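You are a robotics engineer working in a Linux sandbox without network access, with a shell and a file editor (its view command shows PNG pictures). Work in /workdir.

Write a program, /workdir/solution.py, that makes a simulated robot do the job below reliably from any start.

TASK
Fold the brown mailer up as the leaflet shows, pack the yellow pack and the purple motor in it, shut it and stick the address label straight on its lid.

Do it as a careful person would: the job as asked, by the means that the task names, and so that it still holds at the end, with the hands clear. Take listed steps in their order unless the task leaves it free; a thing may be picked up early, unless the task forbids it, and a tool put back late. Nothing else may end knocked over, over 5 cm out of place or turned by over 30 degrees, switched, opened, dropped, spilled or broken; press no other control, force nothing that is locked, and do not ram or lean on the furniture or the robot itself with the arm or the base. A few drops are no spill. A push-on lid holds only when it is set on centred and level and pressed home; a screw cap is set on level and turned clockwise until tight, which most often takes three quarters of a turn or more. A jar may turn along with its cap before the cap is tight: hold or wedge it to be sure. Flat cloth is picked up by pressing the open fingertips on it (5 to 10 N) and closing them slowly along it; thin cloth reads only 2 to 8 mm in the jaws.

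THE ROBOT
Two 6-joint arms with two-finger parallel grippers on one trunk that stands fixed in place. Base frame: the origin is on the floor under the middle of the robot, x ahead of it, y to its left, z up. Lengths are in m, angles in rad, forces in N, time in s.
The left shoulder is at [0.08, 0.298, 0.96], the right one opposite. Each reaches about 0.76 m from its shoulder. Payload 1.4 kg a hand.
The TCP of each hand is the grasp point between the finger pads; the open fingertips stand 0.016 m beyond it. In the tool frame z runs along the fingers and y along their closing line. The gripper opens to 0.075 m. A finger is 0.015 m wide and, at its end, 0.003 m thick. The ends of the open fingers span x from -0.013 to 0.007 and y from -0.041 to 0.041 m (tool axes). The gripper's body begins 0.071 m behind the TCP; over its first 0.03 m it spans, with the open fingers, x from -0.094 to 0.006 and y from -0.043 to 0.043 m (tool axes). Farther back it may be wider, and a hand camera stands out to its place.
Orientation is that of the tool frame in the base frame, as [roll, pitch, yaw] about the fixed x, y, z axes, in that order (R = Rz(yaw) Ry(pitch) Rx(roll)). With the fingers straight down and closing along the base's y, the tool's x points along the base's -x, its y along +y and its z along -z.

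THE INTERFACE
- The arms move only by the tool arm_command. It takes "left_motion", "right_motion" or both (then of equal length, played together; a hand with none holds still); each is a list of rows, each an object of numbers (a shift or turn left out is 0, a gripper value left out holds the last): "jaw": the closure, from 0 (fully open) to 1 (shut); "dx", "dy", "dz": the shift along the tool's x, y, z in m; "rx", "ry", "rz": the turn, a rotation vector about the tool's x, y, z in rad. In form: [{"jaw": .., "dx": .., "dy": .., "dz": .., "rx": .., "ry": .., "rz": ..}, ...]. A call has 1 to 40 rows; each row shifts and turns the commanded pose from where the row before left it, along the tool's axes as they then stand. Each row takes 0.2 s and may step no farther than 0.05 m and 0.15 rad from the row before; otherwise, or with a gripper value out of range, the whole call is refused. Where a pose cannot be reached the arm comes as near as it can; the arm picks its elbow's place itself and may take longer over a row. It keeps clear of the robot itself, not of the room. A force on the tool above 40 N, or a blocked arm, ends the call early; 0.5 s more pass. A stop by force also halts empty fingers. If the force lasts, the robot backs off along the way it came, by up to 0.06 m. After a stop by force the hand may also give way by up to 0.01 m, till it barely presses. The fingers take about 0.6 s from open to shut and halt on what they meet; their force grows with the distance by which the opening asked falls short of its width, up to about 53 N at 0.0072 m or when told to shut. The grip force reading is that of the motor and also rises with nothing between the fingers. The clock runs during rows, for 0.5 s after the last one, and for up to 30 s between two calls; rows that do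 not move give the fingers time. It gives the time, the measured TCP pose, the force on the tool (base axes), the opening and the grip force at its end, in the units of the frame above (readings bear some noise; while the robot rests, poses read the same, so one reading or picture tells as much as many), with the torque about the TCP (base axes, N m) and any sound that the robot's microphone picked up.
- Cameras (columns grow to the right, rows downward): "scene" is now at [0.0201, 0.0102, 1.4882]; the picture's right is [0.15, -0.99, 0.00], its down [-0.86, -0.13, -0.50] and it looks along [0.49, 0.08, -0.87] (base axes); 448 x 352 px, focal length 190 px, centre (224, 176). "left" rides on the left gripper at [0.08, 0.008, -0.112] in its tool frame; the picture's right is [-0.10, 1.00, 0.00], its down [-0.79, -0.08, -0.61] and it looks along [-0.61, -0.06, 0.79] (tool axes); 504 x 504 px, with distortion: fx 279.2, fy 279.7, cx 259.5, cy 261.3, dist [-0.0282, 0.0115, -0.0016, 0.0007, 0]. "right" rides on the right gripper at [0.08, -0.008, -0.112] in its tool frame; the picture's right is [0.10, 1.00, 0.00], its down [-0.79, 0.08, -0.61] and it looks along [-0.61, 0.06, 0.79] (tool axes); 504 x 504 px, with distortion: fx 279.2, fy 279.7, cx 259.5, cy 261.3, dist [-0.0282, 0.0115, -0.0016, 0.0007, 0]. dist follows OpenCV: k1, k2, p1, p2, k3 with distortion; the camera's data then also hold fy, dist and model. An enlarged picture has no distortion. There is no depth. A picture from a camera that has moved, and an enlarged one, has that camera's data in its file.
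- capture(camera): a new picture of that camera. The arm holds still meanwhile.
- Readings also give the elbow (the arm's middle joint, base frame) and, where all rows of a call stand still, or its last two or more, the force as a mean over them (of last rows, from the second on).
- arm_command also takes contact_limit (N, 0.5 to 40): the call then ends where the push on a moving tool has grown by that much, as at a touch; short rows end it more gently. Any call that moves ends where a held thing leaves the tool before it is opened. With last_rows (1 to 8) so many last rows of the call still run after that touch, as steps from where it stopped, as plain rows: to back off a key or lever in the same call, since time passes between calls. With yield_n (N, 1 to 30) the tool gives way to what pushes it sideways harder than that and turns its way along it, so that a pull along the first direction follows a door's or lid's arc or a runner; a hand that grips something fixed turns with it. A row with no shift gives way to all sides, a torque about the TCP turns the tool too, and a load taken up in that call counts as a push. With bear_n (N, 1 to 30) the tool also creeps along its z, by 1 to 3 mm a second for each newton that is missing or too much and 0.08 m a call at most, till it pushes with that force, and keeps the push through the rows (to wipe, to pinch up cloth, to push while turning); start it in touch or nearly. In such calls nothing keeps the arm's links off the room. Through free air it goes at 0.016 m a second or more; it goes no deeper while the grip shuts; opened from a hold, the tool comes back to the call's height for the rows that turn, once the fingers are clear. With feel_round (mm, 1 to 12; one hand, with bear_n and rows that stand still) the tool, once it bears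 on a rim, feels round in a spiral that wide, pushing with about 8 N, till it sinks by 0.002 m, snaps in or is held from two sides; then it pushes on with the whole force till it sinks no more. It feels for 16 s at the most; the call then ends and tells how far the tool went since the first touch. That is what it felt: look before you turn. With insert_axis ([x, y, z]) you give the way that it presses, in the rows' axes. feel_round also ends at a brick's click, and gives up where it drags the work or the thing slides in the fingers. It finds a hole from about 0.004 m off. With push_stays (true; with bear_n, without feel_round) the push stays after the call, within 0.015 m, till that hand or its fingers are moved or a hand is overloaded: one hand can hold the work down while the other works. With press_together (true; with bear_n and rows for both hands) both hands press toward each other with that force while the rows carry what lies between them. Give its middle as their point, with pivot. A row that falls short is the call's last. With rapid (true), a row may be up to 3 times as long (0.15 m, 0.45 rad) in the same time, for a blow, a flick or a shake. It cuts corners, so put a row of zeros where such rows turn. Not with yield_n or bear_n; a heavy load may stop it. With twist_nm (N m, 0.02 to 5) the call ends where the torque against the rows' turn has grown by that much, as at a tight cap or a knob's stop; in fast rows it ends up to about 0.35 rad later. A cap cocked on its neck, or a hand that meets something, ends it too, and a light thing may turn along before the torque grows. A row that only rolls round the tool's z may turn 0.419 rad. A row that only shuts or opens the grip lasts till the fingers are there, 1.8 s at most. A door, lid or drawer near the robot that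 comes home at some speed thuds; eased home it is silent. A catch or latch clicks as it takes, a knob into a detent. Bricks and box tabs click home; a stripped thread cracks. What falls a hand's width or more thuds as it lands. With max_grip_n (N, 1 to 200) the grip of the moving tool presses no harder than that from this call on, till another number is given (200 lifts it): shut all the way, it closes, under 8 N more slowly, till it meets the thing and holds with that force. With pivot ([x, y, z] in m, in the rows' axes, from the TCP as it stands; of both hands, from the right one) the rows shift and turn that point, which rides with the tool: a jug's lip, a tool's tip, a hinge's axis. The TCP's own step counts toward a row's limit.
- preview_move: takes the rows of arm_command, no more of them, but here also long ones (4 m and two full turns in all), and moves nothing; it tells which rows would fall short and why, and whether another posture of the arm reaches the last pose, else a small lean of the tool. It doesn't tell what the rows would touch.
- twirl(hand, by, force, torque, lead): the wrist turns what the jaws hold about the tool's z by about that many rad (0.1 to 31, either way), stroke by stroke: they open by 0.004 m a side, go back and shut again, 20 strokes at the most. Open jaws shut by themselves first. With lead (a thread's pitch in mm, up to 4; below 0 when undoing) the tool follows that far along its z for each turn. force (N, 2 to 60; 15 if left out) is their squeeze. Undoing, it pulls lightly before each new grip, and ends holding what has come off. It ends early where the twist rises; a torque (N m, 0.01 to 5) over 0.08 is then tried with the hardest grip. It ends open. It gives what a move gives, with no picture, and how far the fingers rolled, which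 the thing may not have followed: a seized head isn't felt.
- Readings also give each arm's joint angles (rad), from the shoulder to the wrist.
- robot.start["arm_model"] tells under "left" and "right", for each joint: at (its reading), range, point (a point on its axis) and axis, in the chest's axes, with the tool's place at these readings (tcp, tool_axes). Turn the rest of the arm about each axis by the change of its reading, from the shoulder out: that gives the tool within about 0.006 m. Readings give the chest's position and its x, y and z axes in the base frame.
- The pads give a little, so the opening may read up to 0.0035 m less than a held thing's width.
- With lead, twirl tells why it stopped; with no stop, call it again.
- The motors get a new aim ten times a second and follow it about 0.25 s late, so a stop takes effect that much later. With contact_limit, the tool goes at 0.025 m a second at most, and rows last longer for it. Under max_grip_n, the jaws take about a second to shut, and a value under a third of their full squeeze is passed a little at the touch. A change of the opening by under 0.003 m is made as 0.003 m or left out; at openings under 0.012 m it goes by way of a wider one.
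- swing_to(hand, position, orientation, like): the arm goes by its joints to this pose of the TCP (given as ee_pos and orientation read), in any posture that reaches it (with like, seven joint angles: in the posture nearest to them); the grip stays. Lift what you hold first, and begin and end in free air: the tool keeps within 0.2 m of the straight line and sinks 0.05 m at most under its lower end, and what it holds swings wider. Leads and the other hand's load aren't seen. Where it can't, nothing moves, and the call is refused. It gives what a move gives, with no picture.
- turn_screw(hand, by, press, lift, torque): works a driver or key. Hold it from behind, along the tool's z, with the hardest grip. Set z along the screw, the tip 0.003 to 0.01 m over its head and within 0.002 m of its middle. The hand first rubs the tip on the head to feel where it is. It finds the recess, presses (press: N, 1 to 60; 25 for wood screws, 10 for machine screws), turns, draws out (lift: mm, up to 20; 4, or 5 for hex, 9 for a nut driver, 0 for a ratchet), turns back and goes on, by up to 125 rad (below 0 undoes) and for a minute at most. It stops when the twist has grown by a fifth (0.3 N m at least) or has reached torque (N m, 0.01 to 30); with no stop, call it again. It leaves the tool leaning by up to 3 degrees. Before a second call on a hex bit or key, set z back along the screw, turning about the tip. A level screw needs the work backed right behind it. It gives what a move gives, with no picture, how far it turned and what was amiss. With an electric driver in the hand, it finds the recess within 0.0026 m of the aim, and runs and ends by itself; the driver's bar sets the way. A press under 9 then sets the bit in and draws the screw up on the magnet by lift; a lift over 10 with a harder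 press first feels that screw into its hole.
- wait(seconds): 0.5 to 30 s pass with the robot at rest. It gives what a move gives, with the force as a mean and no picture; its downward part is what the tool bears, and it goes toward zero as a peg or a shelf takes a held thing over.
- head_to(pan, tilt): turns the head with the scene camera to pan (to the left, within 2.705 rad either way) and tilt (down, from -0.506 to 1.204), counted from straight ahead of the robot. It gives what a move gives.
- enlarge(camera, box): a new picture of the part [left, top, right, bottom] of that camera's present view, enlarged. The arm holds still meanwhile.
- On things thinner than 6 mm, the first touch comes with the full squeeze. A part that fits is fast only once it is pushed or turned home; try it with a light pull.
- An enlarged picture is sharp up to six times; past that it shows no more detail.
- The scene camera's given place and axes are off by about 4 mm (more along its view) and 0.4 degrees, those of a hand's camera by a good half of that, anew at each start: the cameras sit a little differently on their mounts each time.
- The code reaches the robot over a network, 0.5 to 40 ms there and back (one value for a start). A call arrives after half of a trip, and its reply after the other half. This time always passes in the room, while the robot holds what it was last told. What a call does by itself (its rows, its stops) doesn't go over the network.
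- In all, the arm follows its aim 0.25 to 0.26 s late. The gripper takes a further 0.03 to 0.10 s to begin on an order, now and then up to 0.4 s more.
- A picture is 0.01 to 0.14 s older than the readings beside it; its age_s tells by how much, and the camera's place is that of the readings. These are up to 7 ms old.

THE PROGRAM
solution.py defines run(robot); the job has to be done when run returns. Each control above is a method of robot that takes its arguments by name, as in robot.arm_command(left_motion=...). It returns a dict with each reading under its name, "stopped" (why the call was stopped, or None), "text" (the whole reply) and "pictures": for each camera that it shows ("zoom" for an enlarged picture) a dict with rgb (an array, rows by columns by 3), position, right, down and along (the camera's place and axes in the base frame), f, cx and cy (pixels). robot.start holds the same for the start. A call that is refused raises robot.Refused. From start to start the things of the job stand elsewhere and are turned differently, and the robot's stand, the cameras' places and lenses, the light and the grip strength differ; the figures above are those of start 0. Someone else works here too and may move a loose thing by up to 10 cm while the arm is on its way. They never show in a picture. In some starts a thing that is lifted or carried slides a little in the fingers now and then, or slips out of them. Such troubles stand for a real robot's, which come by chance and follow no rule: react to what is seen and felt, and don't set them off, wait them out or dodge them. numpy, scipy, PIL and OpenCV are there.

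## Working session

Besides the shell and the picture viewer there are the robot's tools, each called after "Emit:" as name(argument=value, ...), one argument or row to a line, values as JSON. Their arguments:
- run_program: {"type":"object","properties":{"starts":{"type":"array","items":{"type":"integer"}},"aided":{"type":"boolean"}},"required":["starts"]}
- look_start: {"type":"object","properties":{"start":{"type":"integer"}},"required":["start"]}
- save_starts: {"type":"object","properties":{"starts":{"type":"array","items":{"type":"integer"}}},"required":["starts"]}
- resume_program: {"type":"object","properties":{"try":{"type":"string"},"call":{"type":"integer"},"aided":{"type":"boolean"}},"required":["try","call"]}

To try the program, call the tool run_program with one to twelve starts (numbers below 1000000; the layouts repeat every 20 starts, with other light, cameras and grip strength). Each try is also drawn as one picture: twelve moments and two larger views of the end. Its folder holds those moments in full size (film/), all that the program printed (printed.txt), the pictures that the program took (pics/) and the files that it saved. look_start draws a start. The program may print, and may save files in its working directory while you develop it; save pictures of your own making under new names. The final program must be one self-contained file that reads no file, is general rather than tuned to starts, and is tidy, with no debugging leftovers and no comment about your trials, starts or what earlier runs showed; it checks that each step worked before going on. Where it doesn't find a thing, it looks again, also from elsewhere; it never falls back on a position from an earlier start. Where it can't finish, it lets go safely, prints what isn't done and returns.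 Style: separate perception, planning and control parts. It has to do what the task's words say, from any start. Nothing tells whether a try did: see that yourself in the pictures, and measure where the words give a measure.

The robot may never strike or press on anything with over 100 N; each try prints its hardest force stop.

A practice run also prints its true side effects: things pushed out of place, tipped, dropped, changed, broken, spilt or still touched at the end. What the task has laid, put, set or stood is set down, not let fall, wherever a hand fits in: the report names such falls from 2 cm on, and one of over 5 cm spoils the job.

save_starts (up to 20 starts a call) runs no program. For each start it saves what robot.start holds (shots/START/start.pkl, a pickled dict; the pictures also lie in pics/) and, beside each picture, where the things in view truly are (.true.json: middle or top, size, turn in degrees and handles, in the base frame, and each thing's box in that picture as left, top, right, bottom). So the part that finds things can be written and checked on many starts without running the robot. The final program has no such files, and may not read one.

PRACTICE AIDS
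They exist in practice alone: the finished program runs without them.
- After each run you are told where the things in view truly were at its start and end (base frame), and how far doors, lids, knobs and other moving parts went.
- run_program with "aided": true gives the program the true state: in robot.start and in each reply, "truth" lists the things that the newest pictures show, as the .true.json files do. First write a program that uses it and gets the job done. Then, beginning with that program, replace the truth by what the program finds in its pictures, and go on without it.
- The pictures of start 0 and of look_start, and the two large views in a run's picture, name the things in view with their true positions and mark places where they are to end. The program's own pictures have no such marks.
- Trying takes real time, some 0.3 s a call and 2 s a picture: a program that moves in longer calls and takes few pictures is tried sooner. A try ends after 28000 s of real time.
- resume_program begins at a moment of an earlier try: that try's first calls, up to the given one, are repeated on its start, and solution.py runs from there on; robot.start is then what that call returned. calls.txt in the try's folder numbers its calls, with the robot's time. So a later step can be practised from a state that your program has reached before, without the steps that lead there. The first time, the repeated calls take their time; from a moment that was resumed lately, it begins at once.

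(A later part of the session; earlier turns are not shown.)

```bash
cd /workdir && cat src/j_job.py
```

```text
# ======================================================================================
# The job as a whole
# ======================================================================================
BENCH_HEIGHT = 0.75        # only a first guess: the size of the blank in the picture gives the true one
WITHIN_REACH = block((0.17, -0.55, BENCH_HEIGHT), (0.85, 0.62, BENCH_HEIGHT))
HEAD_TURNS = ((0.0, 1.05), (0.35, 0.95), (-0.3, 0.95))
MOST_ATTEMPTS = 5


class Job(Steps):
    """Looks, does the first step that is not yet done, and looks again."""

    def __init__(self, robot):
        self.arms = {hand: Arm(robot.start, hand) for hand in HANDS}
        self.hands = Hands(robot, self.arms)
        self.eyes = Eyes(self.hands)
        self.scene = Scene(pose([0.4, 0, BENCH_HEIGHT]), {}, {}, BENCH_HEIGHT)
        self.attempt, self.attempts, self.relocations, self.hints = 0, Counter(), Counter(), {}
        self.done, self.script, self.label = set(), None, None

    # ---- getting ready ---------------------------------------------------------------
    def aside(self, hand):
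        return Way(pose([0.26, 0.56 if hand == "left" else -0.48, BENCH_HEIGHT + 0.21], DOWN), 0.02)

    def clear_view(self):
        away = {hand: self.aside(hand) for hand in HANDS if np.linalg.norm((self.hands.pose(hand) - self.aside(hand).T)[:3, 3]) > 0.05}
        if away:
            self.hands.travel(away, self.scene)

    def prepare(self):
        """Finds everything and calibrates the hands on the blank, which has to lie still meanwhile."""
        calibrated = set()
        for pan, tilt in HEAD_TURNS:
            try:
                self.clear_view()
                if not calibrated:
                    self.survey()
                for hand in [hand for hand in 2 * HANDS]:
                    box = self.scene.box
                    if hand not in calibrated and self.calibrate(hand):
                        self.look()
                        if np.abs(apply(box, EDGE_POINT) - apply(self.scene.box, EDGE_POINT)).max() < 0.003:
                            calibrated.add(hand)
                if len(calibrated) == 2:
                    return
            except Trouble as trouble:
                self.noticed(trouble)
                self.eyes.turn_head(pan, tilt)
        raise Trouble("the flat mailer was not found")

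    def survey(self):
        """Finds the board and the flat blank, which also shows how the head's camera is tilted."""
        self.eyes.board = None
        self.eyes.board = find_board(self.eyes.zoom(WITHIN_REACH, 0), BENCH_HEIGHT)
        if self.eyes.board is None:
            raise Trouble("the board is not in sight")
        overview = self.eyes.zoom(self.eyes.board, 0.03)
        box = mailer_at(centred(overview, self.scene, np.arange(0, 360, 6))[None], BENCH_HEIGHT)[0][0]
        view = self.eyes.zoom(apply(box, EDGE_POINT), 0.04)
        box = box @ twist(fit_blank(view, lambda x: box @ twist(x), np.array([0.015, 0.015, 0.01, 0.015, 0.015, 0.06]), 24))
        floor = box[2, 3]
        level = pose(box[:3, 3], rot(Z * yaw_of(box)))
        self.eyes.mount = self.eyes.mount @ inv(view.T) @ level @ inv(box) @ view.T
        overview.T = level @ inv(box) @ overview.T
        self.eyes.board = find_board(overview, floor)
        self.scene = Scene(level, {}, {}, floor, self.eyes.board)
        for name in SIZES:
            self.find(name, overview)

    def calibrate(self, hand):
        """Shows the blank to a hand's camera from several postures, to learn where that hand truly is."""
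        arm, taken, sights = self.arms[hand], [], []

        def sighted(q, view, camera, reach):
            tool = arm.true_pose(q) @ arm.mount
            view.T = tool @ camera
            with suppress(Trouble):
                x = fit_blank(view, lambda x: tool @ inv(twist(x)) @ inv(tool) @ self.scene.box, np.repeat([0.02, 0.07], 3), reach)
                return [(q, tool @ twist(x))]
            return []

        for q in viewpoints(arm, self.scene, self.hands.limb(other_than(hand)), *self.eyes.from_hand(hand)):
            with suppress(NoRoom):
                self.hands.travel({hand: Way(arm.true_pose(q))}, self.scene)
                self.hands.wait(0.5)
                taken.append((arm.solve(self.hands.pose_as_read(hand)), *self.eyes.from_hand(hand)))
                sights += sighted(*taken[-1], 16 if len(sights) > 1 else 48)
                if sights:
                    arm.calibrate(*zip(*sights))
        sights = [sight for shot in taken for sight in sighted(*shot, 16)]
        return len(sights) >= 5 and arm.calibrate(*zip(*sights)) < 0.003

    # ---- looking ---------------------------------------------------------------------
    def doubts(self, worked):
        """How far each part of the mailer's state may well differ from what is expected after work on these folds."""
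        doubt = {**dict.fromkeys(FOLDS, 4.0), "x": 0.01, "y": 0.01, "yaw": 5, "lid": 0.5, "tuck": 1.0}
        doubt["tip"] = 0.3 if "back" in self.done else 15
        if "L" in self.done and "R" in self.done:
            doubt.update({name: 0.3 for name in FOLDS if "ear" in name}, front=1, back=1, lid=2, tuck=4)
        return {**doubt, **dict.fromkeys(worked, 20.0)}

    def view_mailer(self):
        P = np.vstack(list(self.scene.points.values()))
        return self.eyes.zoom(np.vstack([P, P.mean(0) + 0.15 * (X + Y), P.mean(0) - 0.15 * (X + Y)]), 0.05)

    def look(self, worked=()):
        self.clear_view()
        for _ in range(2):
            before, view = self.scene, self.view_mailer()
            seen = follow_mailer(view, before, self.doubts(worked))
            self.scene = before.with_mailer_moved(seen.box @ inv(before.box)).but(**seen.angles)
            if np.linalg.norm((seen.box - before.box)[:2, 3]) < 0.04:
                break
        outside = [name for name in SIZES if not (self.scene.holds(name) and (self.scene.angles["lid"] > 30 or self.find(name, view)))]
        overview = self.eyes.zoom(self.scene.board, 0.03)
        for name in outside:
            self.find(name, overview)
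        if self.scene.angles["lid"] > 60:
            lid = apply(self.scene.panel("lid"), PANEL_CORNERS["lid"])
            self.label = find_label(view, lid[:, 2].mean() + CARD / 2, lid, False)

    def find(self, name, view):
        if name == "feeder":
            T = None if "label" in self.done else find_label(view, self.scene.floor - CARD / 2 - FEEDER_BODY[:, 2].min(), self.scene.board)
            T = T if T is None else T @ inv(LABEL_ON_FEEDER)
        else:
            T = find_item(view, name, self.scene)
        if T is not None:
            self.scene = self.scene.placed(name, T)
        return T is not None

    def find_closely(self, name):
        """Looks at a thing from near by; where it does not show, from other places too."""
        for turn in (None, *HEAD_TURNS):
            if name in self.scene.blocks and self.find(name, self.eyes.zoom(self.scene.blocks[name][0][None, :3, 3], 0.09)):
                return
            if turn:
                self.eyes.turn_head(*turn)
            self.find(name, self.eyes.zoom(self.scene.board, 0.1))
        raise Trouble(f"the {name} is not in sight")

    def check_unmoved(self):
        """With the hands near: the board must not show where the mailer should be."""
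        view = self.view_mailer()
        inside = (cv2.erode(np.uint8(mailer_mask(view, self.scene)), np.ones((11, 11))) > 0) & ~view.hidden
        self.bare = (view.green & inside).sum() / (inside.sum() + 1000)
        if self.bare > 0.04:
            raise Postponed("the mailer has been moved")

    def confirm(self, hand, name):
        """Just before the grip: the hand's camera must show the thing where it is expected."""
        view, (T, size) = self.eyes.from_hand(hand)[0], self.scene.blocks[name]
        corners = {"pack": block(-size / 2, size / 2), "motor": MOTOR_PLUG, "feeder": apply(LABEL_ON_FEEDER, LABEL)}[name]
        inside = (paint(view.card.shape, [view.pixels(apply(T, corners))]) > 0) & ~view.hidden
        self.bare = 1 - (closed(view.yellow if name == "pack" else view.white, 15) & inside).sum() / (inside.sum() + 1)
        if self.bare > 0.5:
            raise Postponed(f"the {name} has been moved")

    # ---- what comes next -------------------------------------------------------------
    def rolled(self, tag):
        return sum(self.scene.angles[part + tag] for part in SIDE_PARTS) > 235 and self.scene.angles["outer" + tag] > 80

    def packed(self, name):
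        """Whether an item lies in the mailer, so near its place that the other one and the lid's wings fit in."""
        if not self.scene.holds(name):
            return False
        low, high = ITEMS[name]["span"] + 0.003 * max(self.attempts["pack", (name,)] - 1, 0) * np.array([-1, 1])
        return self.scene.angles["wingL"] > 45 or low < apply(inv(self.scene.box), self.scene.blocks[name][0][:3, 3])[0] < high

    def next_fold(self):
        """The next step on the walls, its arguments and the folds that it works on; None when they stand."""
        angles, open_sides = self.scene.angles, [tag for tag in "LR" if not self.rolled(tag)]
        self.done -= {*open_sides, *["seated" + tag for tag in open_sides]}
        if len(open_sides) == 2:
            if angles["back"] > 86 - 4 * self.attempts["crease_back", ()]:
                self.done.add("back")
            if angles["front"] < 33 or angles["back"] < 27:
                return self.begin, (), ("front", "back")
            if angles["front"] < 70:
                return self.crease_front, (), ("front",)
            if "back" not in self.done:
                return self.crease_back, (), ("back", "back_earL", "back_earR")
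        for wall in ("back", "front"):
            for tag in open_sides:
                if angles[wall + "_ear" + tag] < 74:
                    if wall == "back" and len(open_sides) == 2 and angles["back"] > 78:
                        return self.set_back_wall, (68,), ("back",)
                    return self.fold_ear, (wall, tag), (wall + "_ear" + tag, "back", "front")
        for tag in "LR":
            parts = [part + tag for part in SIDE_PARTS]
            if len(open_sides) == 2 and not 84.5 < angles["back"] < 91:
                return self.set_back_wall, (87,), ("back",)
            if tag in open_sides:
                return self.roll_side, (tag,), parts
            if "seated" + tag not in self.done:
                return self.seat_side, (tag,), ()

    def next_step(self):
        angles = self.scene.angles
        if angles["lid"] < 84:
            if self.next_fold():
                return self.next_fold()
            for name in ITEMS:
                if not self.packed(name):
                    return self.pack, (name,), ()
            for tag in "LR":
                if angles["wing" + tag] < 88:
                    return self.fold_wing, (tag,), ("wing" + tag,)
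            if angles["tuck"] < 40:
                return self.fold_tuck, (), ("tuck",)
            return self.shut_lid, (), ("lid", "tuck")
        if self.label is None:
            return self.stick_label, (), ()
        if "smoothed" not in self.done:
            return self.smooth_label, (), ()

    def begin(self):
        """Raises the front wall; if it lies out of reach, the blank is turned first."""
        try:
            self.raise_front()
        except NoRoom:
            self.turn_blank()

    def work(self):
        while self.next_step():
            step, arguments, worked = self.next_step()
            key = step.__name__, arguments
            self.attempt, self.script = int(self.attempts[key]), None
            self.starting(key)
            if self.attempt >= MOST_ATTEMPTS:
                raise Trouble("the step " + key[0].replace("_", " ") + " fails again and again")
            try:
                step(*arguments)
                self.attempts[key] += 1
            except Trouble as trouble:
                self.noticed(trouble)
                self.attempts[key] += 0.25 if isinstance(trouble, Postponed) else 1
                self.let_go()
            try:
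                self.look(worked)
            except Trouble as trouble:
                self.noticed(trouble)
                self.let_go()
                self.look(FOLDS)

    def let_go(self):
        """Eases off, opens the jaws and draws the hands back, the one that holds the mailer last."""
        for hand in sorted(HANDS, key=lambda hand: self.script is None or hand != self.script.hand):
            here = Way(self.hands.pose(hand), min(self.hands.opening(hand) + 0.025, FULL_OPENING))
            near = self.scene.room(self.hands.limb(hand), tips_may_touch=False)[0] < 0.012 or here.T[2, 3] < self.scene.floor + 0.04
            for w in (here, here.backed(0.04).moved(0.005 * Z), here.backed(0.08).moved(0.02 * Z))[:3 if near else 1]:
                with suppress(Trouble):
                    self.hands.go(hand, w, step=0.012)
            with suppress(Trouble):
                self.hands.go(hand, self.hands.way[hand], max_grip_n=200)


def run(robot):
    job = Job(robot)
    try:
        job.prepare()
        job.work()
    except Trouble as trouble:
        job.let_go()
        print("Not done:", trouble)
```

```bash
cd /workdir && sed -n 60,106p src/i_steps.py && echo ...... && sed -n 330,684p src/i_steps.py | head -c 29000
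```

```text
    def pin(self, hand, tilt=(-35, 48)):
        """Ranges of heading and tilt for the hand that holds the card down while this one works."""
        home = self.home_bearing(other_than(hand))
        return {"hold_heading": (home + 55, home + 305), "hold_tilt": tilt}

    def caught(self, hand, direction):
        """A check that a finger has not run on in the direction in which it pushes."""
        def check():
            if self.hands.miss(hand) @ direction > 0.014:
                raise Trouble("the edge slipped off the finger")
        return check

    def arrived(self, hand, within, otherwise):
        def check():
            if np.linalg.norm(self.hands.miss(hand)) > within:
                raise Trouble(otherwise)
        return check

    def gripped(self, hand, what):
        def check():
            if self.hands.opening(hand) < 0.0012:
                raise Trouble(f"the jaws missed the {what}")
        return check

    # ---- front and back wall ---------------------------------------------------------
    def raise_front(self, scooped=36, top=82):
        """Pins the back wall, scoops the front edge up and takes it in the jaws; then bends the back crease and the
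        front one far enough for a finger to get under the walls."""
        scene = self.scene.laid_flat()
        box, forward, start = scene.box, scene.box[:3, 1], max(scene.angles["back"], 0)
        tipped = lambda angle, **angles: scene.but(box @ turn_about(BACK_CREASE, -X * rad(angle)), back=angle, **angles)
        low, rest = 10, 38

        def script_of(hand, scoop_u, scoop_flip, u, flip, slant, skew, hold_u, hold_v, hold_heading, hold_tilt):
            def scoop(angle, load=1.0):
                return scooping(box, BACK_CREASE + vec(scoop_u, 0, 0), -Y, 0.168, angle, aim(90, 6, 90 + 90 * np.sign(scoop_flip)),
                                0.024, load * 5.5, load * min(angle / 8, 1.4))

            def bending(tip, angle, force=(0, 0, 0)):
                then = tipped(tip, front=angle)
                return pinching(then.panel("front"), place, 90 + skew, flip).pushing(then.box[:3, :3] @ force), None, then

            place = vec(u, -0.094, 0)
            grip = pinching(tipped(low).box @ turn_about(place, vec(-rad(slant), 0, 0)), place, 90 + skew, flip, 0.05)
            hold = straddling(box, hold_u, hold_v + 0.032 * abs(cos(hold_heading)), hold_heading, hold_tilt)
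            before = scoop(0, 0).moved(-0.009 * forward)
            s = Script(hand, tipped(start), ["front", "front_earL", "front_earR"])
......
            release = self.hold_front(s, outside.moved(0.02 * Z), **hold)
            held = release[0]
            if flat:
                s.via(None, held)
                s.add(outside, Way(tipping @ held.T), s.scene.but(tipping @ box))
                s.add(under)
                s.add(pushed(first, kink + 10), held.pushing(-2 * Z), bent(first, kink + 10), step=0.008, pause=0)
            else:
                s.add(under)
            s.via(None, held.pushing(-12 * Z), pause=0)
            for outer in np.linspace(first, 91, 5)[1:]:
                s.add(pushed(outer, kink + 12), None, bent(outer, kink + 12))
            for over in (45, 70, 88):
                if over > kink + 12:
                    s.add(pushed(90, over), None, bent(90, over), step=0.012)
            for over, gap, tilt, lever in ((112, 0.004, 18, 0.036), (130, 0.004, 10, 0.041), (150, 0.003, 3, 0.046)):
                s.add(straddled(over, gap, tilt, lever), None, bent(90, over), step=0.008)
            s.stages[-1].pause, s.stages[-1].check = 0, self.arrived(hand, 0.02, "the fingers did not get round the side wall")
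            s.via(straddled(160, 0.002, 0, 0.049), pause=0)
            s.via(straddled(168, 0.001, -2, 0.052), pause=0)
            home = straddled(180, 0.001, -3, 0.05)
            s.via(home.opened(0.014), pause=0)
            s.add(home.opened(0.009), None, bent(90, 180), step=0.004, pause=0, check=lambda: self.stroke_home(hand, tag, home, inward))
            clear = home.opened(0.03).moved(0.01 * inward)
            s.via(clear, pause=0)
            s.add(clear.backed(0.095), pause=0)
            for w in release:
                s.via(None, w)
            return s

        self.perform(self.plan("roll the side wall", script_of, lambda hand: dict(
            v=(-0.025, 0.005), lean=(0, 45), first_lean=(0, 35), first_across=(45, 58), across=(25, 40), **self.HOLD_FRONT),
            lambda v, lean, **_: 0.1 * abs(v) + 1e-4 * lean, [HANDS[side > 0]]))

    def stroke_home(self, hand, tag, home, inward):
        """The inner finger pushes the inner wall out over its slot and strokes it down, until the tab clicks."""
        self.hands.sounds.clear()
        top, low = home.opened(0.018), home.opened(0.018).moved(-0.006 * Z)
        for push in (6, 8, 10):
            self.hands.go(hand, top, top.pushing(-push * inward), low.pushing(-push * (inward + 0.6 * Z)), step=0.003)
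            self.note("stroke")
            self.hands.go(hand, low.pushing(-4 * (inward + Z)))
            self.note("eased")
            if "click" in self.hands.sounds:
                self.done.add(tag)
                return
            self.hands.go(hand, low.moved(0.002 * inward), top.moved(0.002 * inward))

    def seat_side(self, tag):
        """Presses on the top of a rolled side wall, which sends its tab right home."""
        scene, side = self.scene.laid_flat(), 1 if tag == "R" else -1

        def script_of(hand, v, tilt, flip):
            R = aim(90, tilt, 90 + 90 * np.sign(flip))
            on = way(scene.box, vec(side * 0.079, v, 0.068), R)
            s = Script(hand, scene, [part + tag for part in ("outer", "top", "inner", "front_ear", "back_ear")])
            s.add(on.moved(0.03 * Z))
            s.add(on.moved(0.003 * Z), step=0.012, pause=0)
            s.via(on.pushing(-15 * Z), pause=0.5, check=lambda: self.done.add("seated" + tag))
            s.via(on)
            s.via(on.moved(0.04 * Z))
            return s

        self.perform(self.plan("seat the side wall", script_of, lambda hand: dict(v=(-0.02, 0.0), tilt=(0, 25), flip=(-1, 1)),
                               lambda v, tilt, **_: 0.1 * abs(v) + 1e-4 * tilt, [HANDS[side > 0]]))

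    # ---- moving the mailer -----------------------------------------------------------
    def turn_blank(self):
        """Pins the flat blank at one point and pushes it round that point by an edge, toward a handier pose."""
        scene = self.scene

        def turning(pivot_u, pivot_v, swing, **_):
            return turn_about(apply(scene.box, vec(pivot_u, pivot_v, 0)), vec(0, 0, rad(swing)))

        def script_of(hand, edge, pivot_u, pivot_v, swing, heading, tilt, roll, follow, hold_heading, hold_tilt):
            def at(share, away=0.0):
                R = aim(heading - share * follow * swing, tilt, roll - share * follow * swing)
                place = point + out * (tip_reach(R, out) + away)[..., None] + vec(0, 0, tip_reach(R, Z) - CARD / 2)
                return way(turning(pivot_u, pivot_v, share * swing) @ scene.box, place, R, force=-3 * Z)
            point, out = np.moveaxis(PUSHED_EDGES[np.int32(edge)], -2, 0)
            pivot, hold = vec(pivot_u, pivot_v, 0), straddling(scene.box, pivot_u, pivot_v, hold_heading, hold_tilt, 0)
            before, *after = (scene.room_to_move(turning(pivot_u, pivot_v, share * swing).reshape(-1, 4, 4)) for share in np.linspace(0, 1, 12))
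            hold.room = np.min([-np.min([beyond(part, pivot) for part in BLANK_BARS], 0), 0.25 * np.sign(swing) * np.cross(out, point - pivot)[..., 2] - 0.018,
                                np.squeeze(np.min(after, 0) + 0.008 - np.minimum(before, 0.004))], 0)
            s = Script(hand, scene)
            s.via(at(0, 0.008).moved(0.03 * Z), hold.moved(0.03 * Z))
            s.add(at(0, 0.008).moved(0.002 * Z), hold, step=0.012, pause=0)
            s.via(at(0, 0.008), hold.pushing(-8 * Z), pause=0)
            for share in np.linspace(0, 1, 7):
                s.add(at(share), step=0.012)
            s.via(at(1, 0.008).moved(0.002 * Z), hold, pause=0)
            s.via(at(1, 0.008).moved(0.04 * Z), hold.moved(0.04 * Z), scene.but(turning(pivot_u, pivot_v, swing) @ scene.box))
            return s

        self.perform(self.plan("turn the blank", script_of, lambda hand: dict(
            edge=(0, len(PUSHED_EDGES) - 0.01), pivot_u=(-0.2, 0.2), pivot_v=(-0.1, 0.26), swing=(-80, 80), follow=(0, 1),
            **self.stance(hand, tilt=(0, 35)), **self.pin(hand)), lambda **values: 8 * awkwardness(turning(**values) @ scene.box), movable=False))

    def carry(self, move):
        """Slides the mailer by its front wall as far along a displacement as one grip allows."""
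        scene, goal = self.scene, move @ self.scene.box

        def script_of(hand, u, skew, flip):
            def holding(share, lift=0.0):
                then = scene.with_mailer_moved(shifted(blend(scene.box, goal, part * share), lift * Z) @ inv(scene.box))
                return pinching(then.panel("front"), vec(u, -0.094, 0), 90 + skew, flip), None, then
            grip, end = holding(0)[0], holding(1)[0]
            s = Script(hand, scene, ["front"])
            s.add(grip.opened(0.026).backed(0.045))
            s.add(grip.opened(0.026), pause=0)
            s.via(grip, pause=0.5, check=self.gripped(hand, "front wall"))
            for share in np.linspace(0, 1, 4):
                s.add(*holding(share, 0.006))
            s.via(*holding(1), pause=0)
            s.add(end.opened(0.026))
            s.add(end.opened(0.026).backed(0.05))
            return s

        for part in (1, 0.6, 0.3):
            with suppress(NoRoom):
                return self.perform(self.plan("move the mailer", script_of, lambda hand: dict(u=(-0.06, 0.06), skew=(-50, 50), flip=(-1, 1)),
                                              lambda u, skew, **_: 0.01 * (abs(u) < 0.028) + 0.02 * abs(u) + 2e-5 * abs(skew), movable=False))
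        raise NoRoom("no room to move the mailer")

    # ---- the goods -------------------------------------------------------------------
    def move_item(self, name, goal, turns, inside):
        """Takes the pack or the motor and sets it down at a pose, turned by an angle out of a range."""
        scene, item = self.scene, ITEMS[name]
        start, rest = scene.blocks[name][0], scene.placed(name, None)

        def script_of(hand, quarter, tilt, lean, turn, about):
            every = 2 if inside else item["every"]
            quarter = np.floor(quarter / every) * every
            width = np.max(item["widths"][np.int32(quarter) % 2])

            def holding(frame, lean, spare):
                R = rot(vec(0, 0, quarter * np.pi / 2)) @ rot(vec(0, rad(tilt), 0)) @ rot(vec(rad(lean), 0, 0)) @ aim(0, 0, 0)
                w = way(frame, item["grip"], R, min(width + spare, FULL_OPENING), TIP - 0.005 * Z)
                spared = np.vstack([block_points(*block, 0.008) for block in rest.blocks.values()])
                w.room = np.minimum(0.012 + hand_room(w.T, apply(frame, item["spared"]), width, False).min(-1),
                                    0.004 + hand_room(w.T, spared, w.opening, False).min(-1))
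                return w

            end = goal @ pose(R=rot(vec(0, 0, rad(turn + item["alike"] * (about > 0)))))
            grip, held, put = holding(start, lean, 0.028), holding(start, 0 * lean, 0), holding(end, 0 * lean, 0.006)
            s = Script(hand, rest, anchored=True)
            s.add(grip.backed(0.06))
            s.via(grip.backed(0.05), pause=0, check=lambda: self.confirm(hand, name))
            s.add(grip, step=0.012, settle=True)
            s.via(grip.opened(0), pause=0.5, grip=item["squeeze"], check=self.gripped(hand, name))
            s.add(held.opened(0).moved(0.02 * Z), step=0.008, pause=0)
            s.anchored = not inside
            s.add(put.opened(0).moved((0.085 if inside else 0.02) * Z), free=True, load=(inv(held.T) @ start, SIZES[name]))
            s.via(put.opened(0).moved(0.007 * Z), step=0.012, settle=True)
            s.via(put.opened(0).pushing(-1.5 * Z), step=0.004, pause=0)
            s.add(put, pause=0)
            if inside and name == "pack":
                tips, u, v = apply(put.T, TIP), scene.box[:3, 0], scene.box[:3, 1]
                put = Way(turn_about(tips, -v * rad(15)) @ put.T, width + 0.01).moved(0.022 * u + 0.002 * Z)
                s.add(put, step=0.006)
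            s.add(put.moved(0.08 * Z), step=0.015, pause=0, grip=200)
            s.via(scene=scene.placed(name, goal @ pose(0.018 * (inside and name == "pack") * -Y)))
            return s

        script = self.plan("move the " + name, script_of, lambda hand: dict(
            quarter=(0, 3.99), tilt=(-58, 58), lean=(-22, 22), turn=turns, about=(-1, 1)),
            lambda lean, tilt, turn, **_: 5e-4 * abs(lean) + 3e-5 * abs(tilt) + 3e-5 * abs(turn), ["left"], False)
        try:
            self.perform(script)
        except Trouble:
            if self.hands.holds_something(script.hand):
                grip, _, lifted = (stage.ways[script.hand] for stage in script.stages[2:5])
                self.hands.travel({script.hand: lifted}, rest, script.stages[5].load)
                self.hands.go(script.hand, lifted.moved(-0.02 * Z), grip, step=0.005)
            raise

    def park(self, name):
        """Sets an item down where the left hand reaches it well and it is in the way of nothing."""
        self.find_closely(name)
        scene, (low, high) = self.scene, np.sort(self.scene.board, 0)[[0, -1]]
        P = np.stack(np.meshgrid(*np.linspace(low, high, 60).T[:2], scene.floor + (SIZES[name][2] - CARD) / 2), -1).reshape(-1, 3)
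        others = cdist(P, [T[:3, 3] for other, (T, _) in scene.blocks.items() if other != name]).min(1)
        reach = np.linalg.norm((P - self.arms["left"].base)[:, :2], axis=1)
        short = [(0.17 - scene.off_mailer(P)), 3 * (0.05 - scene.on_board(P)), 3 * (0.11 - others), 2 * (np.abs(reach - 0.35) - 0.08)]
        self.move_item(name, pose(P[np.argmin(np.maximum(short, 0).sum(0) - 0.02 * P[:, 1])], HANDY_PLACE[:3, :3]), (-70, 70), False)

    def pack(self, name):
        """Brings the mailer to where it can be filled, shut and labelled, and puts an item in."""
        goal = shifted(HANDY_PLACE, vec(0, max(self.scene.blocks["feeder"][0][1, 3] + 0.27, 0.02), self.scene.floor))
        if not self.attempt and np.abs(apply(goal, PANEL_CORNERS["base"]) - apply(self.scene.box, PANEL_CORNERS["base"])).max() > 0.025:
            self.carry(goal @ inv(self.scene.box))
            raise Postponed
        self.find_closely(name)
        u, v, yaw = ITEMS[name]["seat"]
        try:
            self.move_item(name, self.scene.box @ pose([u, v, (CARD + SIZES[name][2]) / 2], rot(Z * rad(yaw))), ITEMS[name]["turns"], True)
        except NoRoom:
            self.park(name)

    # ---- the lid ---------------------------------------------------------------------
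    def fold_tuck(self, top=92):
        """Takes the tuck flap in the jaws and turns it over about its crease, bearing down on the upright lid."""
        scene = self.scene
        start = scene.angles["tuck"]

        def script_of(hand, u, slant, flip, reach):
            def at(angle, load=0.0):
                then = scene.but(tuck=angle)
                w = pinching(then.panel("tuck"), vec(side * u, 0.216 + reach, 0), -90 - side * slant, flip)
                hinge = apply(inv(w.T) @ then.panel("tuck"), np.array([0, 0.21, 0]))
                return Way(w.T, 0, hinge, -load * then.panel("lid")[:3, 1]), None, then
            side, s = -self.arms[hand].side, Script(hand, scene, ["tuck"])
            grip = at(start)[0].opened(0.03)
            s.add(grip.backed(0.04))
            s.add(grip, pause=0)
            s.via(grip.opened(0), pause=0.5, check=self.gripped(hand, "tuck flap"))
            for angle in np.linspace(start, top, 6):
                s.add(*at(angle, 4))
            s.stages[-1].pause = 8
            s.via(*at(SET_SHARE * top, 1))
            done = at(SET_SHARE * top)[0].opened(0.03)
            s.via(done)
            s.add(done.backed(0.05))
            return s

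        self.perform(self.plan("fold the tuck flap", script_of, lambda hand: dict(
            u=(0, 0.04), slant=(0, 60), flip=(-1, 1), reach=(0.025, 0.038))))

    def fold_wing(self, tag, top=166):
        """Pushes a wing over until it lies on the lid, so that it springs back to a little past square."""
        scene, name, side = self.scene, "wing" + tag, 1 if tag == "R" else -1
        angles = np.linspace(scene.angles[name] - 10, top, 8)
        parts = [part * (side, 1) for part in (rectangle(0.102, 0.128, 0.145, 0.185), rectangle(0.05, 0.092, 0.1165, 0.216))]

        def script_of(hand, v, heading, tilt, roll, last_heading, last_tilt, last_roll, turn_at, **hold):
            def at(angle, load=0.0):
                stance = between((heading, tilt, roll), (last_heading, last_tilt, last_roll), np.clip(0.5 + (angle - turn_at) / 130, 0, 1))
                then = scene.but(lid=scene.angles["lid"] + 8 * load * cos(angle), **{name: angle})
                return sweeping(then.panel(name), OUTLINES[name], side * 0.112, v, scene.box[:3, :3] @ aim(*stance), load * 3, parts)
            s = Script(hand, scene, [name])
            release = self.hold_front(s, at(angles[0]).backed(0.06), **hold, upright=scene.angles["front"])
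            self.sweep(s, name, at, angles, 0.07, 8)
            for w in release:
                s.via(None, w)
            return s

        self.perform(self.plan("fold the " + name, script_of, lambda hand: dict(
            **self.HOLD_FRONT, **self.stance(hand, tilt=(0, 70)), **self.stance(hand, "last_", (0, 75)), turn_at=(50, 110), v=(0.162, 0.172)),
            lambda v, heading, roll, last_heading, last_roll, tilt, last_tilt, **_:
            0.1 * (v - 0.16) + 1e-5 * (abs(heading - last_heading) + abs(roll - last_roll) + tilt + last_tilt), [HANDS[side > 0]]))

    def shut_lid(self, bent=116):
        """Sets the open jaws astride the tuck's crease: one finger keeps the tuck bent while the other brings the lid
        down, until the tuck is inside the front wall."""
        scene = self.scene
        start, rest = scene.angles["lid"], scene.angles["tuck"]

        def script_of(hand, u, across, flip, first_lean):
            def tool(lean, opening, direction):
                R = rot(vec(rad(first_lean + lean), 0, 0)) @ aim(0, across, 90 + 90 * np.sign(flip))
                return R, opening, pad(R, opening, direction) + vec(TIP_HALF_WIDTH * np.clip(-7 * R[..., 2, 0], -1, 1), 0, 0)

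            def astride(lid, tuck, load=1.0, lever=0.038):
                turn, then = 0.8 * np.clip(lid - 22, 0, 35), scene.but(lid=lid, tuck=tuck)
                under, tip = panel_pose("lid", then.angles), apply(panel_pose("tuck", then.angles), vec(0, 0.216 + lever, -CARD / 2))
                reach = (apply(inv(under), tip)[2] + CARD / 2) / cos(lid - np.mean(first_lean) - turn)
                force = load * vec(0, min(4.2 * sin(lid), 2.2), -max(4.2 * cos(lid), 3.2))
                return way(scene.box, tip + vec(u, 0, 0), *tool(turn, reach if tuck > 95 else 0.055, Y), force), None, then

            def pressing(lid, turn, opening, force):
                then = scene.but(lid=lid, tuck=100)
                under = panel_pose("lid", then.angles)
                return way(scene.box, apply(under, vec(u, 0.18, -CARD / 2)), *tool(turn, opening, -Y), -force * Z), None, then

            s = Script(hand, scene, ["tuck", "lid", "wingL", "wingR", "front"])
            if start < 60:
                s.add(astride(start, rest - 10, 0, 0.043)[0].moved(0.03 * Z))
                s.add(*astride(start, rest, 0, 0.043), step=0.01)
                s.add(*astride(min(start + 6, 48), 92, 0.8, 0.04), step=0.01)
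                for lid in (22, 34, 45, 56, 66):
                    s.add(*astride(max(lid, min(start + 6, 48)), bent), step=0.008)
            else:
                s.add(pressing(start - 20, 20, 0.044, 0)[0])
            s.add(*pressing(74, 20, 0.044, 5), step=0.004)
            s.add(*pressing(82, 14, 0.05, 5), step=0.004)
            s.add(*pressing(90, 8, 0.056, 6), step=0.004)
            s.add(*pressing(90, 8, 0.056, 12), pause=5)
            s.via(pressing(90, 8, 0.056, 0)[0], pause=0)
            s.via(pressing(90, 0, FULL_OPENING, 0)[0].moved(0.1 * Z), None, scene.but(lid=90, tuck=90))
            return s

        self.perform(self.plan("shut the lid", script_of, lambda hand: dict(
            u=(-0.025, 0.025), across=(-35, 35), flip=(-1, 1), first_lean=(-8, 5)),
            lambda u, across, first_lean, **_: 0.1 * abs(u) + 2e-4 * abs(across) + 2e-4 * abs(first_lean + 4)))

    # ---- the label -------------------------------------------------------------------
    def stick_label(self):
        """Takes the label by the end that stands out of the feeder, peels it off and lays it on the lid, far end first."""
        self.find_closely("feeder")
        scene, label, hinge = self.scene, self.scene.blocks["feeder"][0] @ LABEL_ON_FEEDER, np.array([0, -0.012, 0])
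        goal = scene.box @ LABEL_SEAT

        def script_of(hand, u, slant, skew, flip, last_slant, hold_heading, hold_tilt):
            def holding(frame, slant, lift=0.0, ahead=0.0):
                frame = frame @ pose([0, ahead, lift]) @ turn_about(hinge, vec(-rad(slant), 0, 0))
                return pinching(frame, place, 90 + skew, flip)
            place = vec(u, -0.031, 0)
            grip = pinching(label @ turn_about(place, vec(-rad(slant), 0, 0)), place, 90 + skew, flip, 0.03)
            hold = straddling(goal @ pose(-CARD / 2 * Z), 0, 0.02, hold_heading, hold_tilt, 0.02)
            s = Script(hand, scene, ["feeder", "lid"], ["lid"])
            s.add(grip.backed(0.05))
            s.via(grip.backed(0.04), pause=0, check=lambda: self.confirm(hand, "feeder"))
            s.add(grip, step=0.01, settle=True)
            s.via(grip.opened(0.016))
            s.via(holding(label, slant), step=0.005, pause=0.5)
            s.add(holding(label, slant, 0.03, 0.004), step=0.005)
            s.add(holding(label, slant, 0.085, 0.02), step=0.008, pause=0, check=lambda: self.done.add("label"))
            s.add(holding(goal, last_slant, 0.08), step=0.02)
            s.via(holding(goal, last_slant, 0.055 * sin(np.mean(last_slant)) + 0.008, 0.006), step=0.01, settle=True)
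            laid = holding(goal, last_slant)
            s.add(laid, step=0.005, pause=0)
            s.add(None, hold.moved(0.04 * Z), free=True)
            s.add(None, hold.moved(0.002 * Z), step=0.01, pause=0)
            s.add(None, hold.pushing(-8 * Z), pause=0)
            below = Way(laid.T, 0.014, pad(laid.T[..., :3, :3], 0.014, Z))
            below = below.moved(apply(laid.T, TIP) - laid.T[..., :3, 3] - turned(laid.T[..., :3, :3], below.point))
            s.via(below, pause=0)
            s.add(below.moved(-0.03 * goal[:3, 1]), step=0.004, pause=0)
            s.add(below.moved(-0.03 * goal[:3, 1]).backed(0.03), hold)
            s.via(None, hold.moved(0.05 * Z))
            return s

        self.perform(self.plan("stick the label on", script_of, lambda hand: dict(
            u=(-0.015, 0.015), slant=(15, 55), skew=(-60, 60), flip=(-1, 1), last_slant=(20, 50), **self.pin(hand, (0, 48))),
            lambda u, slant, skew, last_slant, **_: 0.1 * abs(u) + 2e-4 * (slant + last_slant) + 1e-4 * abs(skew), ["right"], False))

    def smooth_label(self):
        """Presses the label on, row by row from its far end, and with it the lid home."""
        scene, label = self.scene, self.label

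        def script_of(hand, tilt, flip):
            s = Script(hand, scene, ["lid"])
            for v in np.linspace(0.03, -0.032, 5):
                R = aim(90, tilt, 90 * np.sign(flip))
                on = way(label, vec(0, v, tip_reach(R, Z)), R, 0.036)
                s.add(on.moved((0.025 if s.stages else 0.04) * Z))
                s.via(on.moved(0.002 * Z), step=0.01, pause=0)
                s.via(on.pushing(-12 * Z), pause=0.5)
                s.via(on)
                s.via(on.moved(0.025 * Z))
            return s

        self.perform(self.plan("press the label on", script_of, lambda hand: dict(tilt=(-10, 35), flip=(-1, 1)),
                               lambda tilt, **_: 1e-4 * abs(tilt), movable=False))
        self.done.add("smoothed")
```

```bash
cd /workdir && cat devjob.py lg.sh st.sh && grep -n "^def \|^class " src/a_geom.py src/b_arm.py src/d_see.py src/e_clear.py | cut -c1-170
```

```text
import pickle,time,os,glob,json,sys,traceback
np.set_printoptions(precision=4,suppress=True,linewidth=200)
deg=np.degrees
def cached_arms(n):
    st=pickle.load(open(f'/workdir/shots/{n}/start.pkl','rb')); A={h:Arm(st,h) for h in HANDS}
    return st,A
def from_truth(truth,S=None):
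    S=Scene(np.eye(4),{},{},0.7505) if S is None else S.but()
    for t in truth or []:
        nm=t['name']
        if nm=='brown mailer': S.box=pose([t['centre'][0],t['centre'][1],0.7505],rot(Z*rad(t['yaw']))); S.tilt=t['tilt']; S.z=t['centre'][2]; S.box=pose(t['centre'],S.box[:3,:3]@rot(-X*rad(t['tilt']))) if t['tilt']>1 else S.box
        elif nm in('yellow pack','purple motor'): S.blocks[nm.split()[1]]=(pose(t['centre'],rot(Z*rad(t['yaw']))),np.array(t['size']))
        elif nm=='address label' and 'feeder' not in S.blocks: S.blocks['feeder']=(pose([t['centre'][0]+0.031,t['centre'][1],0.787],rot(-Z*np.pi/2)),SIZES['feeder'])
        elif 'now' in t and nm.startswith('brown mailer'):
            w=nm.split()[2:]; sd={'left':'L','right':'R'}.get(w[0],''); n=' '.join(w[1:] if sd else w)
            S.angles[{'front wall':'front','back wall':'back','tuck flap':'tuck','outer wall':'outer','wall top':'top','inner wall':'inner','lid wing':'wing'}.get(n,n).replace(' ','_')+sd]=t['now']
    T={t['name'][13:]:t for t in truth or [] if 'pivot' in t and t['name'].startswith('brown mailer')}; B=inv(S.box)
    def axis_angle(part):
        for sd,sg in (('left',1),('right',-1)):
            if sd+' '+part in T: a=sg*B[:3,:3]@T[sd+' '+part]['axis']; return a
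    a=axis_angle('back ear')
    if 'back wall' not in T and a is not None: S.angles['back']=deg(np.arctan2(a[2],a[1]))
    a=axis_angle('front ear')
    if 'front wall' not in T and a is not None: S.angles['front']=deg(np.arctan2(-a[2],a[1]))
    a=axis_angle('lid wing')
    if 'lid' not in T and a is not None: S.angles['lid']=(deg(np.arctan2(a[2],a[1]))-S.angles['back']+90)%360-90
    for sd,sg in (('left',-1),('right',1)):
        tag=sd[0].upper()
        if sd+' outer wall' not in T and sd+' wall top' in T: p=apply(B,T[sd+' wall top']['pivot']); S.angles['outer'+tag]=deg(np.arctan2(p[2],sg*p[0]-0.083))
    return S
def true_state(truth):
    """state vector with nan for what the truth leaves out"""
    S=from_truth(truth,Scene(np.eye(4)*np.nan,dict.fromkeys(HINGES,np.nan),{},0.7505))
    w=[t for t in truth if 'lid wing' in t['name']]
    if w and np.isnan(S.angles['back']):
        B=inv(S.box); a=B[:3,:3]@w[0]['axis']*(1 if 'left' in w[0]['name'] else -1); p=apply(B,w[0]['pivot'])-BACK_CREASE-0.0497*unit(a); tot=deg(np.arctan2(a[2],a[1]))%360
        b=deg(np.arctan2(p[2],p[1])); tot-=360*(tot>300)
        if abs(b-tot)<4: p=apply(B,w[0]['pivot'])-BACK_CREASE; b=tot=deg(np.arctan2(p[2],p[1]))
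        S.angles.update(back=b,lid=tot-b)
    return state_of(S)
def start_scene(n):
    S=None
    for f in glob.glob(f'/workdir/shots/{n}/pics/*.true.json'):
        d=json.load(open(f)); S=from_truth(d if isinstance(d,list) else d.get('things',d),S)
    f=S.blocks['feeder'][0][:3,3]; S.board=np.array([f[0]-0.031+0.072,f[1]+0.315,.7505])+np.array([[-.21,-.43,0],[.21,-.43,0],[.21,.43,0],[-.21,.43,0]])
    return S
def fmt(d): return ' '.join('%s=%.3g'%kv for kv in d.items())
def log(*a):
    if 'DRY' in os.environ: print(*a)
    else:
        with open('log.txt','a') as f: print(*a,file=f)
_Hands=Hands
class Hands(_Hands):
    n=0; truth=None
    def call(s,c,**a):
        r=_Hands.call(s,c,**a); s.n+=1; s.truth=r.get('truth',s.truth)
        odd=[l for l in r['text'].split('\n') if l and not l.startswith(('t:','left_','right_','chest','head','truth','stops so far','left joints allow','right joints allow'))]
        if odd and c in('arm_command','wait'): log('   TEXT',s.n,c,str(odd)[:250])
        if c in('enlarge','capture') and 'DRY' not in os.environ:
            p=dict(next(iter(r['pictures'].values()))); p['rgb']=cv2.imencode('.png',p['rgb'])[1]
            pickle.dump((p,{k:v for k,v in s.reading.items() if k not in('pictures','truth')},s.truth,a),open('p_%03d.pkl'%s.n,'wb'))
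        return r
    def __getstate__(s): return {**{k:v for k,v in vars(s).items() if k!='robot'},'reading':{k:v for k,v in s.reading.items() if k!='pictures'}}
def load_pic(f):
    p,reading,truth,a=pickle.load(open(f,'rb')); p['rgb']=cv2.imdecode(p['rgb'],1); return p,reading,truth,a
Eyes.__getstate__=lambda s:{**vars(s),'whole':slim(s.whole)}
def slim(v):
    w=View.__new__(View); vars(w).update({k:x for k,x in vars(v).items() if np.size(x)<100}); return w
_route=route
def route(*a,**k):
    t=time.process_time(); r=_route(*a,**k)
    if time.process_time()-t>1 or r is None: log('   route',a[0].hand,r and len(r),'%.1fs'%(time.process_time()-t))
    return r
def short(n): return n.replace('front_ear','fe').replace('back_ear','be')
def brief(x,t=None):
    o=['%.0f %.0f %.1f'%(x[0]*1e3,x[1]*1e3,x[2])]
    for k in range(3,len(STATE)):
        bad=t is not None and abs(x[k]-t[k])>(2.5 if STATE[k] in('back','front','lid') else 6)
        if abs(x[k])>4 or bad: o.append('%s=%.0f'%(short(STATE[k]),x[k])+('(!%.0f)'%t[k] if bad else ''))
    return ' '.join(o)
class Stop(BaseException): pass
_Job=Job
class Job(_Job):
    stop=staticmethod(lambda j,key:False); film=(); W=np.eye(4); key=('',()); cpu=0
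    def chosen(s,what,p,elsewhere):
        log('  plan',what,p.hand,fmt(p.values),'room %.0f cost %.0f'%(p.room*1e3,p.cost*1e3),'%.0fs'%(time.process_time()-s.cpu),'ELSEWHERE '+brief(state_of(s.scene.but(p.move@s.scene.box)))[:16] if elsewhere else ''); s.cpu=time.process_time(); return p
    def noticed(s,t): log('  TROUBLE',type(t).__name__,t)
    def starting(s,key):
        s.key=key; s.cpu=time.process_time(); log('STEP',key[0],*key[1],'try',s.attempt,'call',s.hands.n,'t=%.0f'%s.hands.reading['t'])
        pickle.dump(s,open('mark_%03d_%.2f.pkl'%(s.hands.n,s.hands.reading['t']),'wb'))
        if Job.stop(s,key): raise Stop
    def truly(s):
        return true_state(s.hands.truth) if s.hands.truth else None
    def note(s,stage):
        h=s.hands; k=next((k for k,x in enumerate(s.script.stages) if x is stage),stage)
        if s.key[0] in Job.film: s.view_mailer()
        t=s.truly()
        log('    ',k,'c%d'%h.n,*['%s o%.0f e%s F%s'%(a[0],h.opening(a)*1e3,np.int32((h.miss(a)*1e3).round()).tolist(),np.int32(np.round(h.reading[a+'_wrist_force'])).tolist()) for a in s.script.ways],'|',brief(t) if t is not None else '')
    def things(s):
        S=from_truth(s.hands.truth); o=[]
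        for n,(T,_) in s.scene.blocks.items():
            B=inv(s.scene.box) if s.scene.holds(n) else np.eye(4); o.append('%s%s %.0f %.0f %.0f'%(n,'IN'*int(s.scene.holds(n)),*(B@T)[:2,3]*1e3,deg(yaw_of(B@T))))
            if n in S.blocks: e=(s.W@T-S.blocks[n][0])[:2,3]*1e3; o.append('(%.0f %.0f %.0f)'%(*e,(deg(yaw_of(s.W@T@inv(S.blocks[n][0])))+90)%(180 if n=='pack' else 360)-90))
        return ' '.join(o)
    def survey(s):
        _Job.survey(s)
        if s.hands.truth: s.W=from_truth(s.hands.truth).box@inv(s.scene.box)
    def calibrate(s,hand):
        ok=_Job.calibrate(s,hand); x=s.arms[hand].errors; log('cal',hand,ok,deg(x[:6]).round(1),(x[6:9]*1e3).round(),(x[12:15]*1e3).round()); return ok
    def view_mailer(s):
        v=_Job.view_mailer(s); s.seen=s.truly(); s.pic=s.hands.n; return v
    def look(s,worked=()):
        if 'DRY' not in os.environ: s.clear_view(); pickle.dump((s.scene,s.doubts(worked)),open('before_%03d.pkl'%(s.hands.n+1),'wb'))
        _Job.look(s,worked); t=s.seen; x=state_of(s.scene); e='' if t is None else (state_of(s.scene.but(s.W@s.scene.box))-t)[:3]*[1e3,1e3,1]
        log('  look p%d'%s.pic,brief(x,t),'ERR %s'%e.round() if len(e) and abs(e).max()>2.5 else '','|',s.things())
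        if s.label is not None: L=inv(s.scene.box)@s.label; log('  label',(L[:3,3]*1e3).round(),'%.1f'%deg(yaw_of(L)))
    def find_closely(s,name): _Job.find_closely(s,name); log('  close p%d'%s.hands.n,s.things())
    def check_unmoved(s):
        try: _Job.check_unmoved(s)
        finally:
            if s.bare>.005: log('  bare %.3f p%d'%(s.bare,s.hands.n))
    def confirm(s,hand,name):
        try: _Job.confirm(s,hand,name)
        finally: log('  confirm %.2f p%d'%(s.bare,s.hands.n))
    def __getstate__(s): return {**vars(s),'script':None}
Scene.__getstate__=lambda s:{k:v for k,v in vars(s).items() if k in('box','angles','blocks','floor','board')}
def dev_run(robot,first=None):
    j=None
    try:
        if robot.start['t']>0:
            js=[pickle.load(open(f,'rb')) for f in sorted(glob.glob('/workdir/runs/*/mark_*_%.2f.pkl'%robot.start['t']),reverse=True)]
            j=min(js,key=lambda j:round(sum(np.abs(np.array(j.hands.reading[h+'_ee_pos'])-robot.start[h+'_ee_pos']).sum() for h in HANDS),3)); j.hands.robot=robot
            if first: first(j)
        else: j=Job(robot); j.prepare()
        j.work(); end='DONE'
    except Stop: end='STOP'
    except Trouble as e: end='GAVE UP %s'%e
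    except Exception: log(traceback.format_exc()); end='EXC'
    log(end,j.key,'t=%.0f cpu=%.0f'%(j.hands.reading['t'],time.process_time())); print(end,j.key)
#!/bin/bash
# short view of a log
sed -E 's/plan (.*) (left|right) .* room/plan \1 \2 room/' "$@" | cut -c1-200
#!/bin/bash
# st.sh RUN PATTERN starts... : the log's steps that match
r=$1; p=$2; shift; shift
for n in "$@"; do echo "== $n"; awk -v p="STEP $p" '/^STEP/{on=($0 ~ "^"p)} on' runs/${r}_start$n/log.txt | sed -E 's/ \| pack .*//; s/([a-z_]+)=(-?[0-9]+\.[0-9]{3})[0-9]+/\1=\2/g; s/^ +/ /; s/, /,/g' | cut -c1-${W:-190}; done
src/a_geom.py:20:class Trouble(Exception):
src/a_geom.py:24:class NoRoom(Trouble):
src/a_geom.py:28:class Postponed(Trouble):
src/a_geom.py:35:def other_than(hand):
src/a_geom.py:39:def unit(v):
src/a_geom.py:44:def cross(a, b):
src/a_geom.py:48:def rot(turn):
src/a_geom.py:54:def rotvec(R):
src/a_geom.py:62:def dot(a, b):
src/a_geom.py:66:def vec(x, y, z):
src/a_geom.py:70:def turned(R, v):
src/a_geom.py:74:def pose(p=(0, 0, 0), R=np.eye(3)):
src/a_geom.py:81:def twist(x):
src/a_geom.py:86:def inv(T):
src/a_geom.py:91:def apply(T, P):
src/a_geom.py:99:def turn_about(point, turn):
src/a_geom.py:104:def shifted(T, d):
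src/a_geom.py:108:def blend(A, B, s, point=(0, 0, 0)):
src/a_geom.py:114:def axes(z, x=None, y=None):
src/a_geom.py:122:def wrap(a):
src/a_geom.py:126:def yaw_of(T):
src/a_geom.py:130:def sin(degrees):
src/a_geom.py:134:def cos(degrees):
src/a_geom.py:138:def aim(heading, tilt, roll):
src/b_arm.py:16:class Arm:
src/d_see.py:6:class View:
src/d_see.py:44:def paint(shape, polygons):
src/d_see.py:52:def sample(image, pixels):
src/d_see.py:63:def edge_samples(gap=0.008):
src/d_see.py:80:class Outline:
src/d_see.py:149:def fit_edges(view, placed, spread, reaches):
src/d_see.py:178:def state_of(scene):
src/d_see.py:183:def mailer_at(states, floor):
src/d_see.py:188:def mailer_mask(view, scene, names=HINGES):
src/d_see.py:192:def centred(view, scene, turns):
src/d_see.py:207:def fit_blank(view, placed, spread, reach):
src/d_see.py:215:def follow_mailer(view, scene, doubt):
src/d_see.py:260:def block(low, high):
src/d_see.py:272:def blobs(mask, least):
src/d_see.py:278:def closed(mask, size):
src/d_see.py:282:def find_board(view, z):
src/d_see.py:291:def fit_shape(view, parts, middle, yaws):
src/d_see.py:313:def find_item(view, name, scene):
src/d_see.py:336:def find_label(view, z, over, on_feeder=True):
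src/e_clear.py:18:def coordinates(T, P):
src/e_clear.py:24:def hand_room(T, P, opening, tips_may_touch=True):
src/e_clear.py:43:def finger_corners(opening, s):
src/e_clear.py:49:def hand_parts(opening):
src/e_clear.py:56:def hand_points(opening):
src/e_clear.py:65:class Limb:
src/e_clear.py:129:def block_points(T, size, gap=0.016):
src/e_clear.py:135:def block_room(T, size, P):
src/e_clear.py:139:class Scene:
```

```bash
cd /workdir && sed -n '/^class Scene/,$p' src/e_clear.py | head -130
```

```text
class Scene:
    """What is known of the workplace: the mailer's pose and fold angles, and the blocks around it."""

    def __init__(self, box, angles, blocks, floor, board=None):
        self.box, self.blocks, self.floor, self.board = box, dict(blocks), floor, board
        self.angles = {**dict.fromkeys(HINGES, 0.0), **angles}

    def but(self, box=None, **angles):
        return Scene(self.box if box is None else box, {**self.angles, **angles}, self.blocks, self.floor, self.board)

    def laid_flat(self):
        """The scene once the base, if it stands tipped about its back crease, is pressed down."""
        level = pose(np.r_[apply(self.box, BACK_CREASE)[:2], self.floor], rot(Z * yaw_of(self.box)))
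        return self.but(level @ pose(-BACK_CREASE))

    def panel(self, name):
        return self.box @ panel_pose(name, self.angles)

    @cached_property
    def points(self):
        return {name: apply(self.panel(name), P) for name, P in PANEL_POINTS.items()}

    @cached_property
    def raised(self):
        """The poses of the panels that stand up from the board."""
        return {name: self.panel(name) for name, P in self.points.items() if P[:, 2].max() > self.floor + 0.004}

    @cached_property
    def _distances(self):
        shapes = [(apply(self.panel(name), P) - self.box[:3, 3])[:, :2] * 500 + 250 for name, P in PANEL_CORNERS.items()]
        outside = np.uint8(paint((500, 500), shapes) == 0)
        return (cv2.distanceTransform(outside, cv2.DIST_L2, 5) - cv2.distanceTransform(1 - outside, cv2.DIST_L2, 5)) / 500

    def off_mailer(self, P):
        """How far points lie outside the mailer, as seen from above."""
        return sample(self._distances, (P - self.box[:3, 3])[..., :2] * 500 + 250)

    def on_board(self, P):
        return -beyond(self.board[:, :2], P)

    def holds(self, name):
        return name in self.blocks and beyond(OUTLINES["base"], apply(inv(self.box), self.blocks[name][0][:3, 3])) < 0

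    def with_mailer_moved(self, T):
        blocks = {name: (T @ at if self.holds(name) else at, size) for name, (at, size) in self.blocks.items()}
        return Scene(T @ self.box, self.angles, blocks, self.floor, self.board)

    def room_to_move(self, moved):
        """Room of the mailer to the things around it and to the board's rim after each of these moves."""
        things = np.vstack([block_points(*block) for name, block in self.blocks.items() if not self.holds(name)])
        corners = apply(moved, np.vstack([apply(self.panel(name), P) for name, P in PANEL_CORNERS.items()]))
        return np.min([self.off_mailer(apply(inv(moved), things[things[:, 2] < self.floor + 0.005])).min(-1),
                       self.on_board(corners[:, :4]).min(-1), corners[..., 0].min(-1) - TRUNK_FRONT,
                       self.board[:, 0].max() + BEHIND_BOARD - corners[..., 0].max(-1)], 0)

    def placed(self, name, T):
        """The scene with a block at another pose, or without it."""
        blocks = {**self.blocks, name: (T, SIZES[name])}
        return Scene(self.box, self.angles, {k: block for k, block in blocks.items() if block[0] is not None}, self.floor, self.board)

    def room(self, limb, touched=(), tips_may_touch=True, moved=None):
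        """Room of a limb to all but the other arm; the fingers may lie against the touched things.

        The mailer may be taken as moved, differently for each of the limb's postures."""
        room = np.minimum(limb.room_to_floor(self.floor), limb.room_to_trunk())
        if self.board is not None:
            tips = limb.points[:, :4]
            room = np.min([room, self.board[:, 0].max() + BEHIND_BOARD - limb.points[..., 0].max(-1),
                           np.where(tips[..., 2] < self.floor + 0.006, self.on_board(tips) + 0.03, PLENTY).min(-1)], 0)
        near, apart, things = ([np.zeros((0, 3))] for _ in range(3))
        things += [block_points(*block) for name, block in self.blocks.items() if name not in touched and not self.holds(name)]
        apart += [block_points(*block) for name, block in self.blocks.items() if self.holds(name)]
        for name in self.raised:
            (near if name in touched else apart).append(self.points[name][self.points[name][:, 2] > self.floor + 0.004])
        room = np.minimum(room, limb.room_to_points(np.vstack(things), tips_may_touch))
        limb = limb if moved is None else limb.carried(inv(moved))
        return np.min([room, limb.room_to_points(np.vstack(apart), tips_may_touch), limb.room_to_points(np.vstack(near)) + 0.012,
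                       np.where(limb.pierces({name: T for name, T in self.raised.items() if name not in touched}), -0.005, PLENTY)], 0)
```

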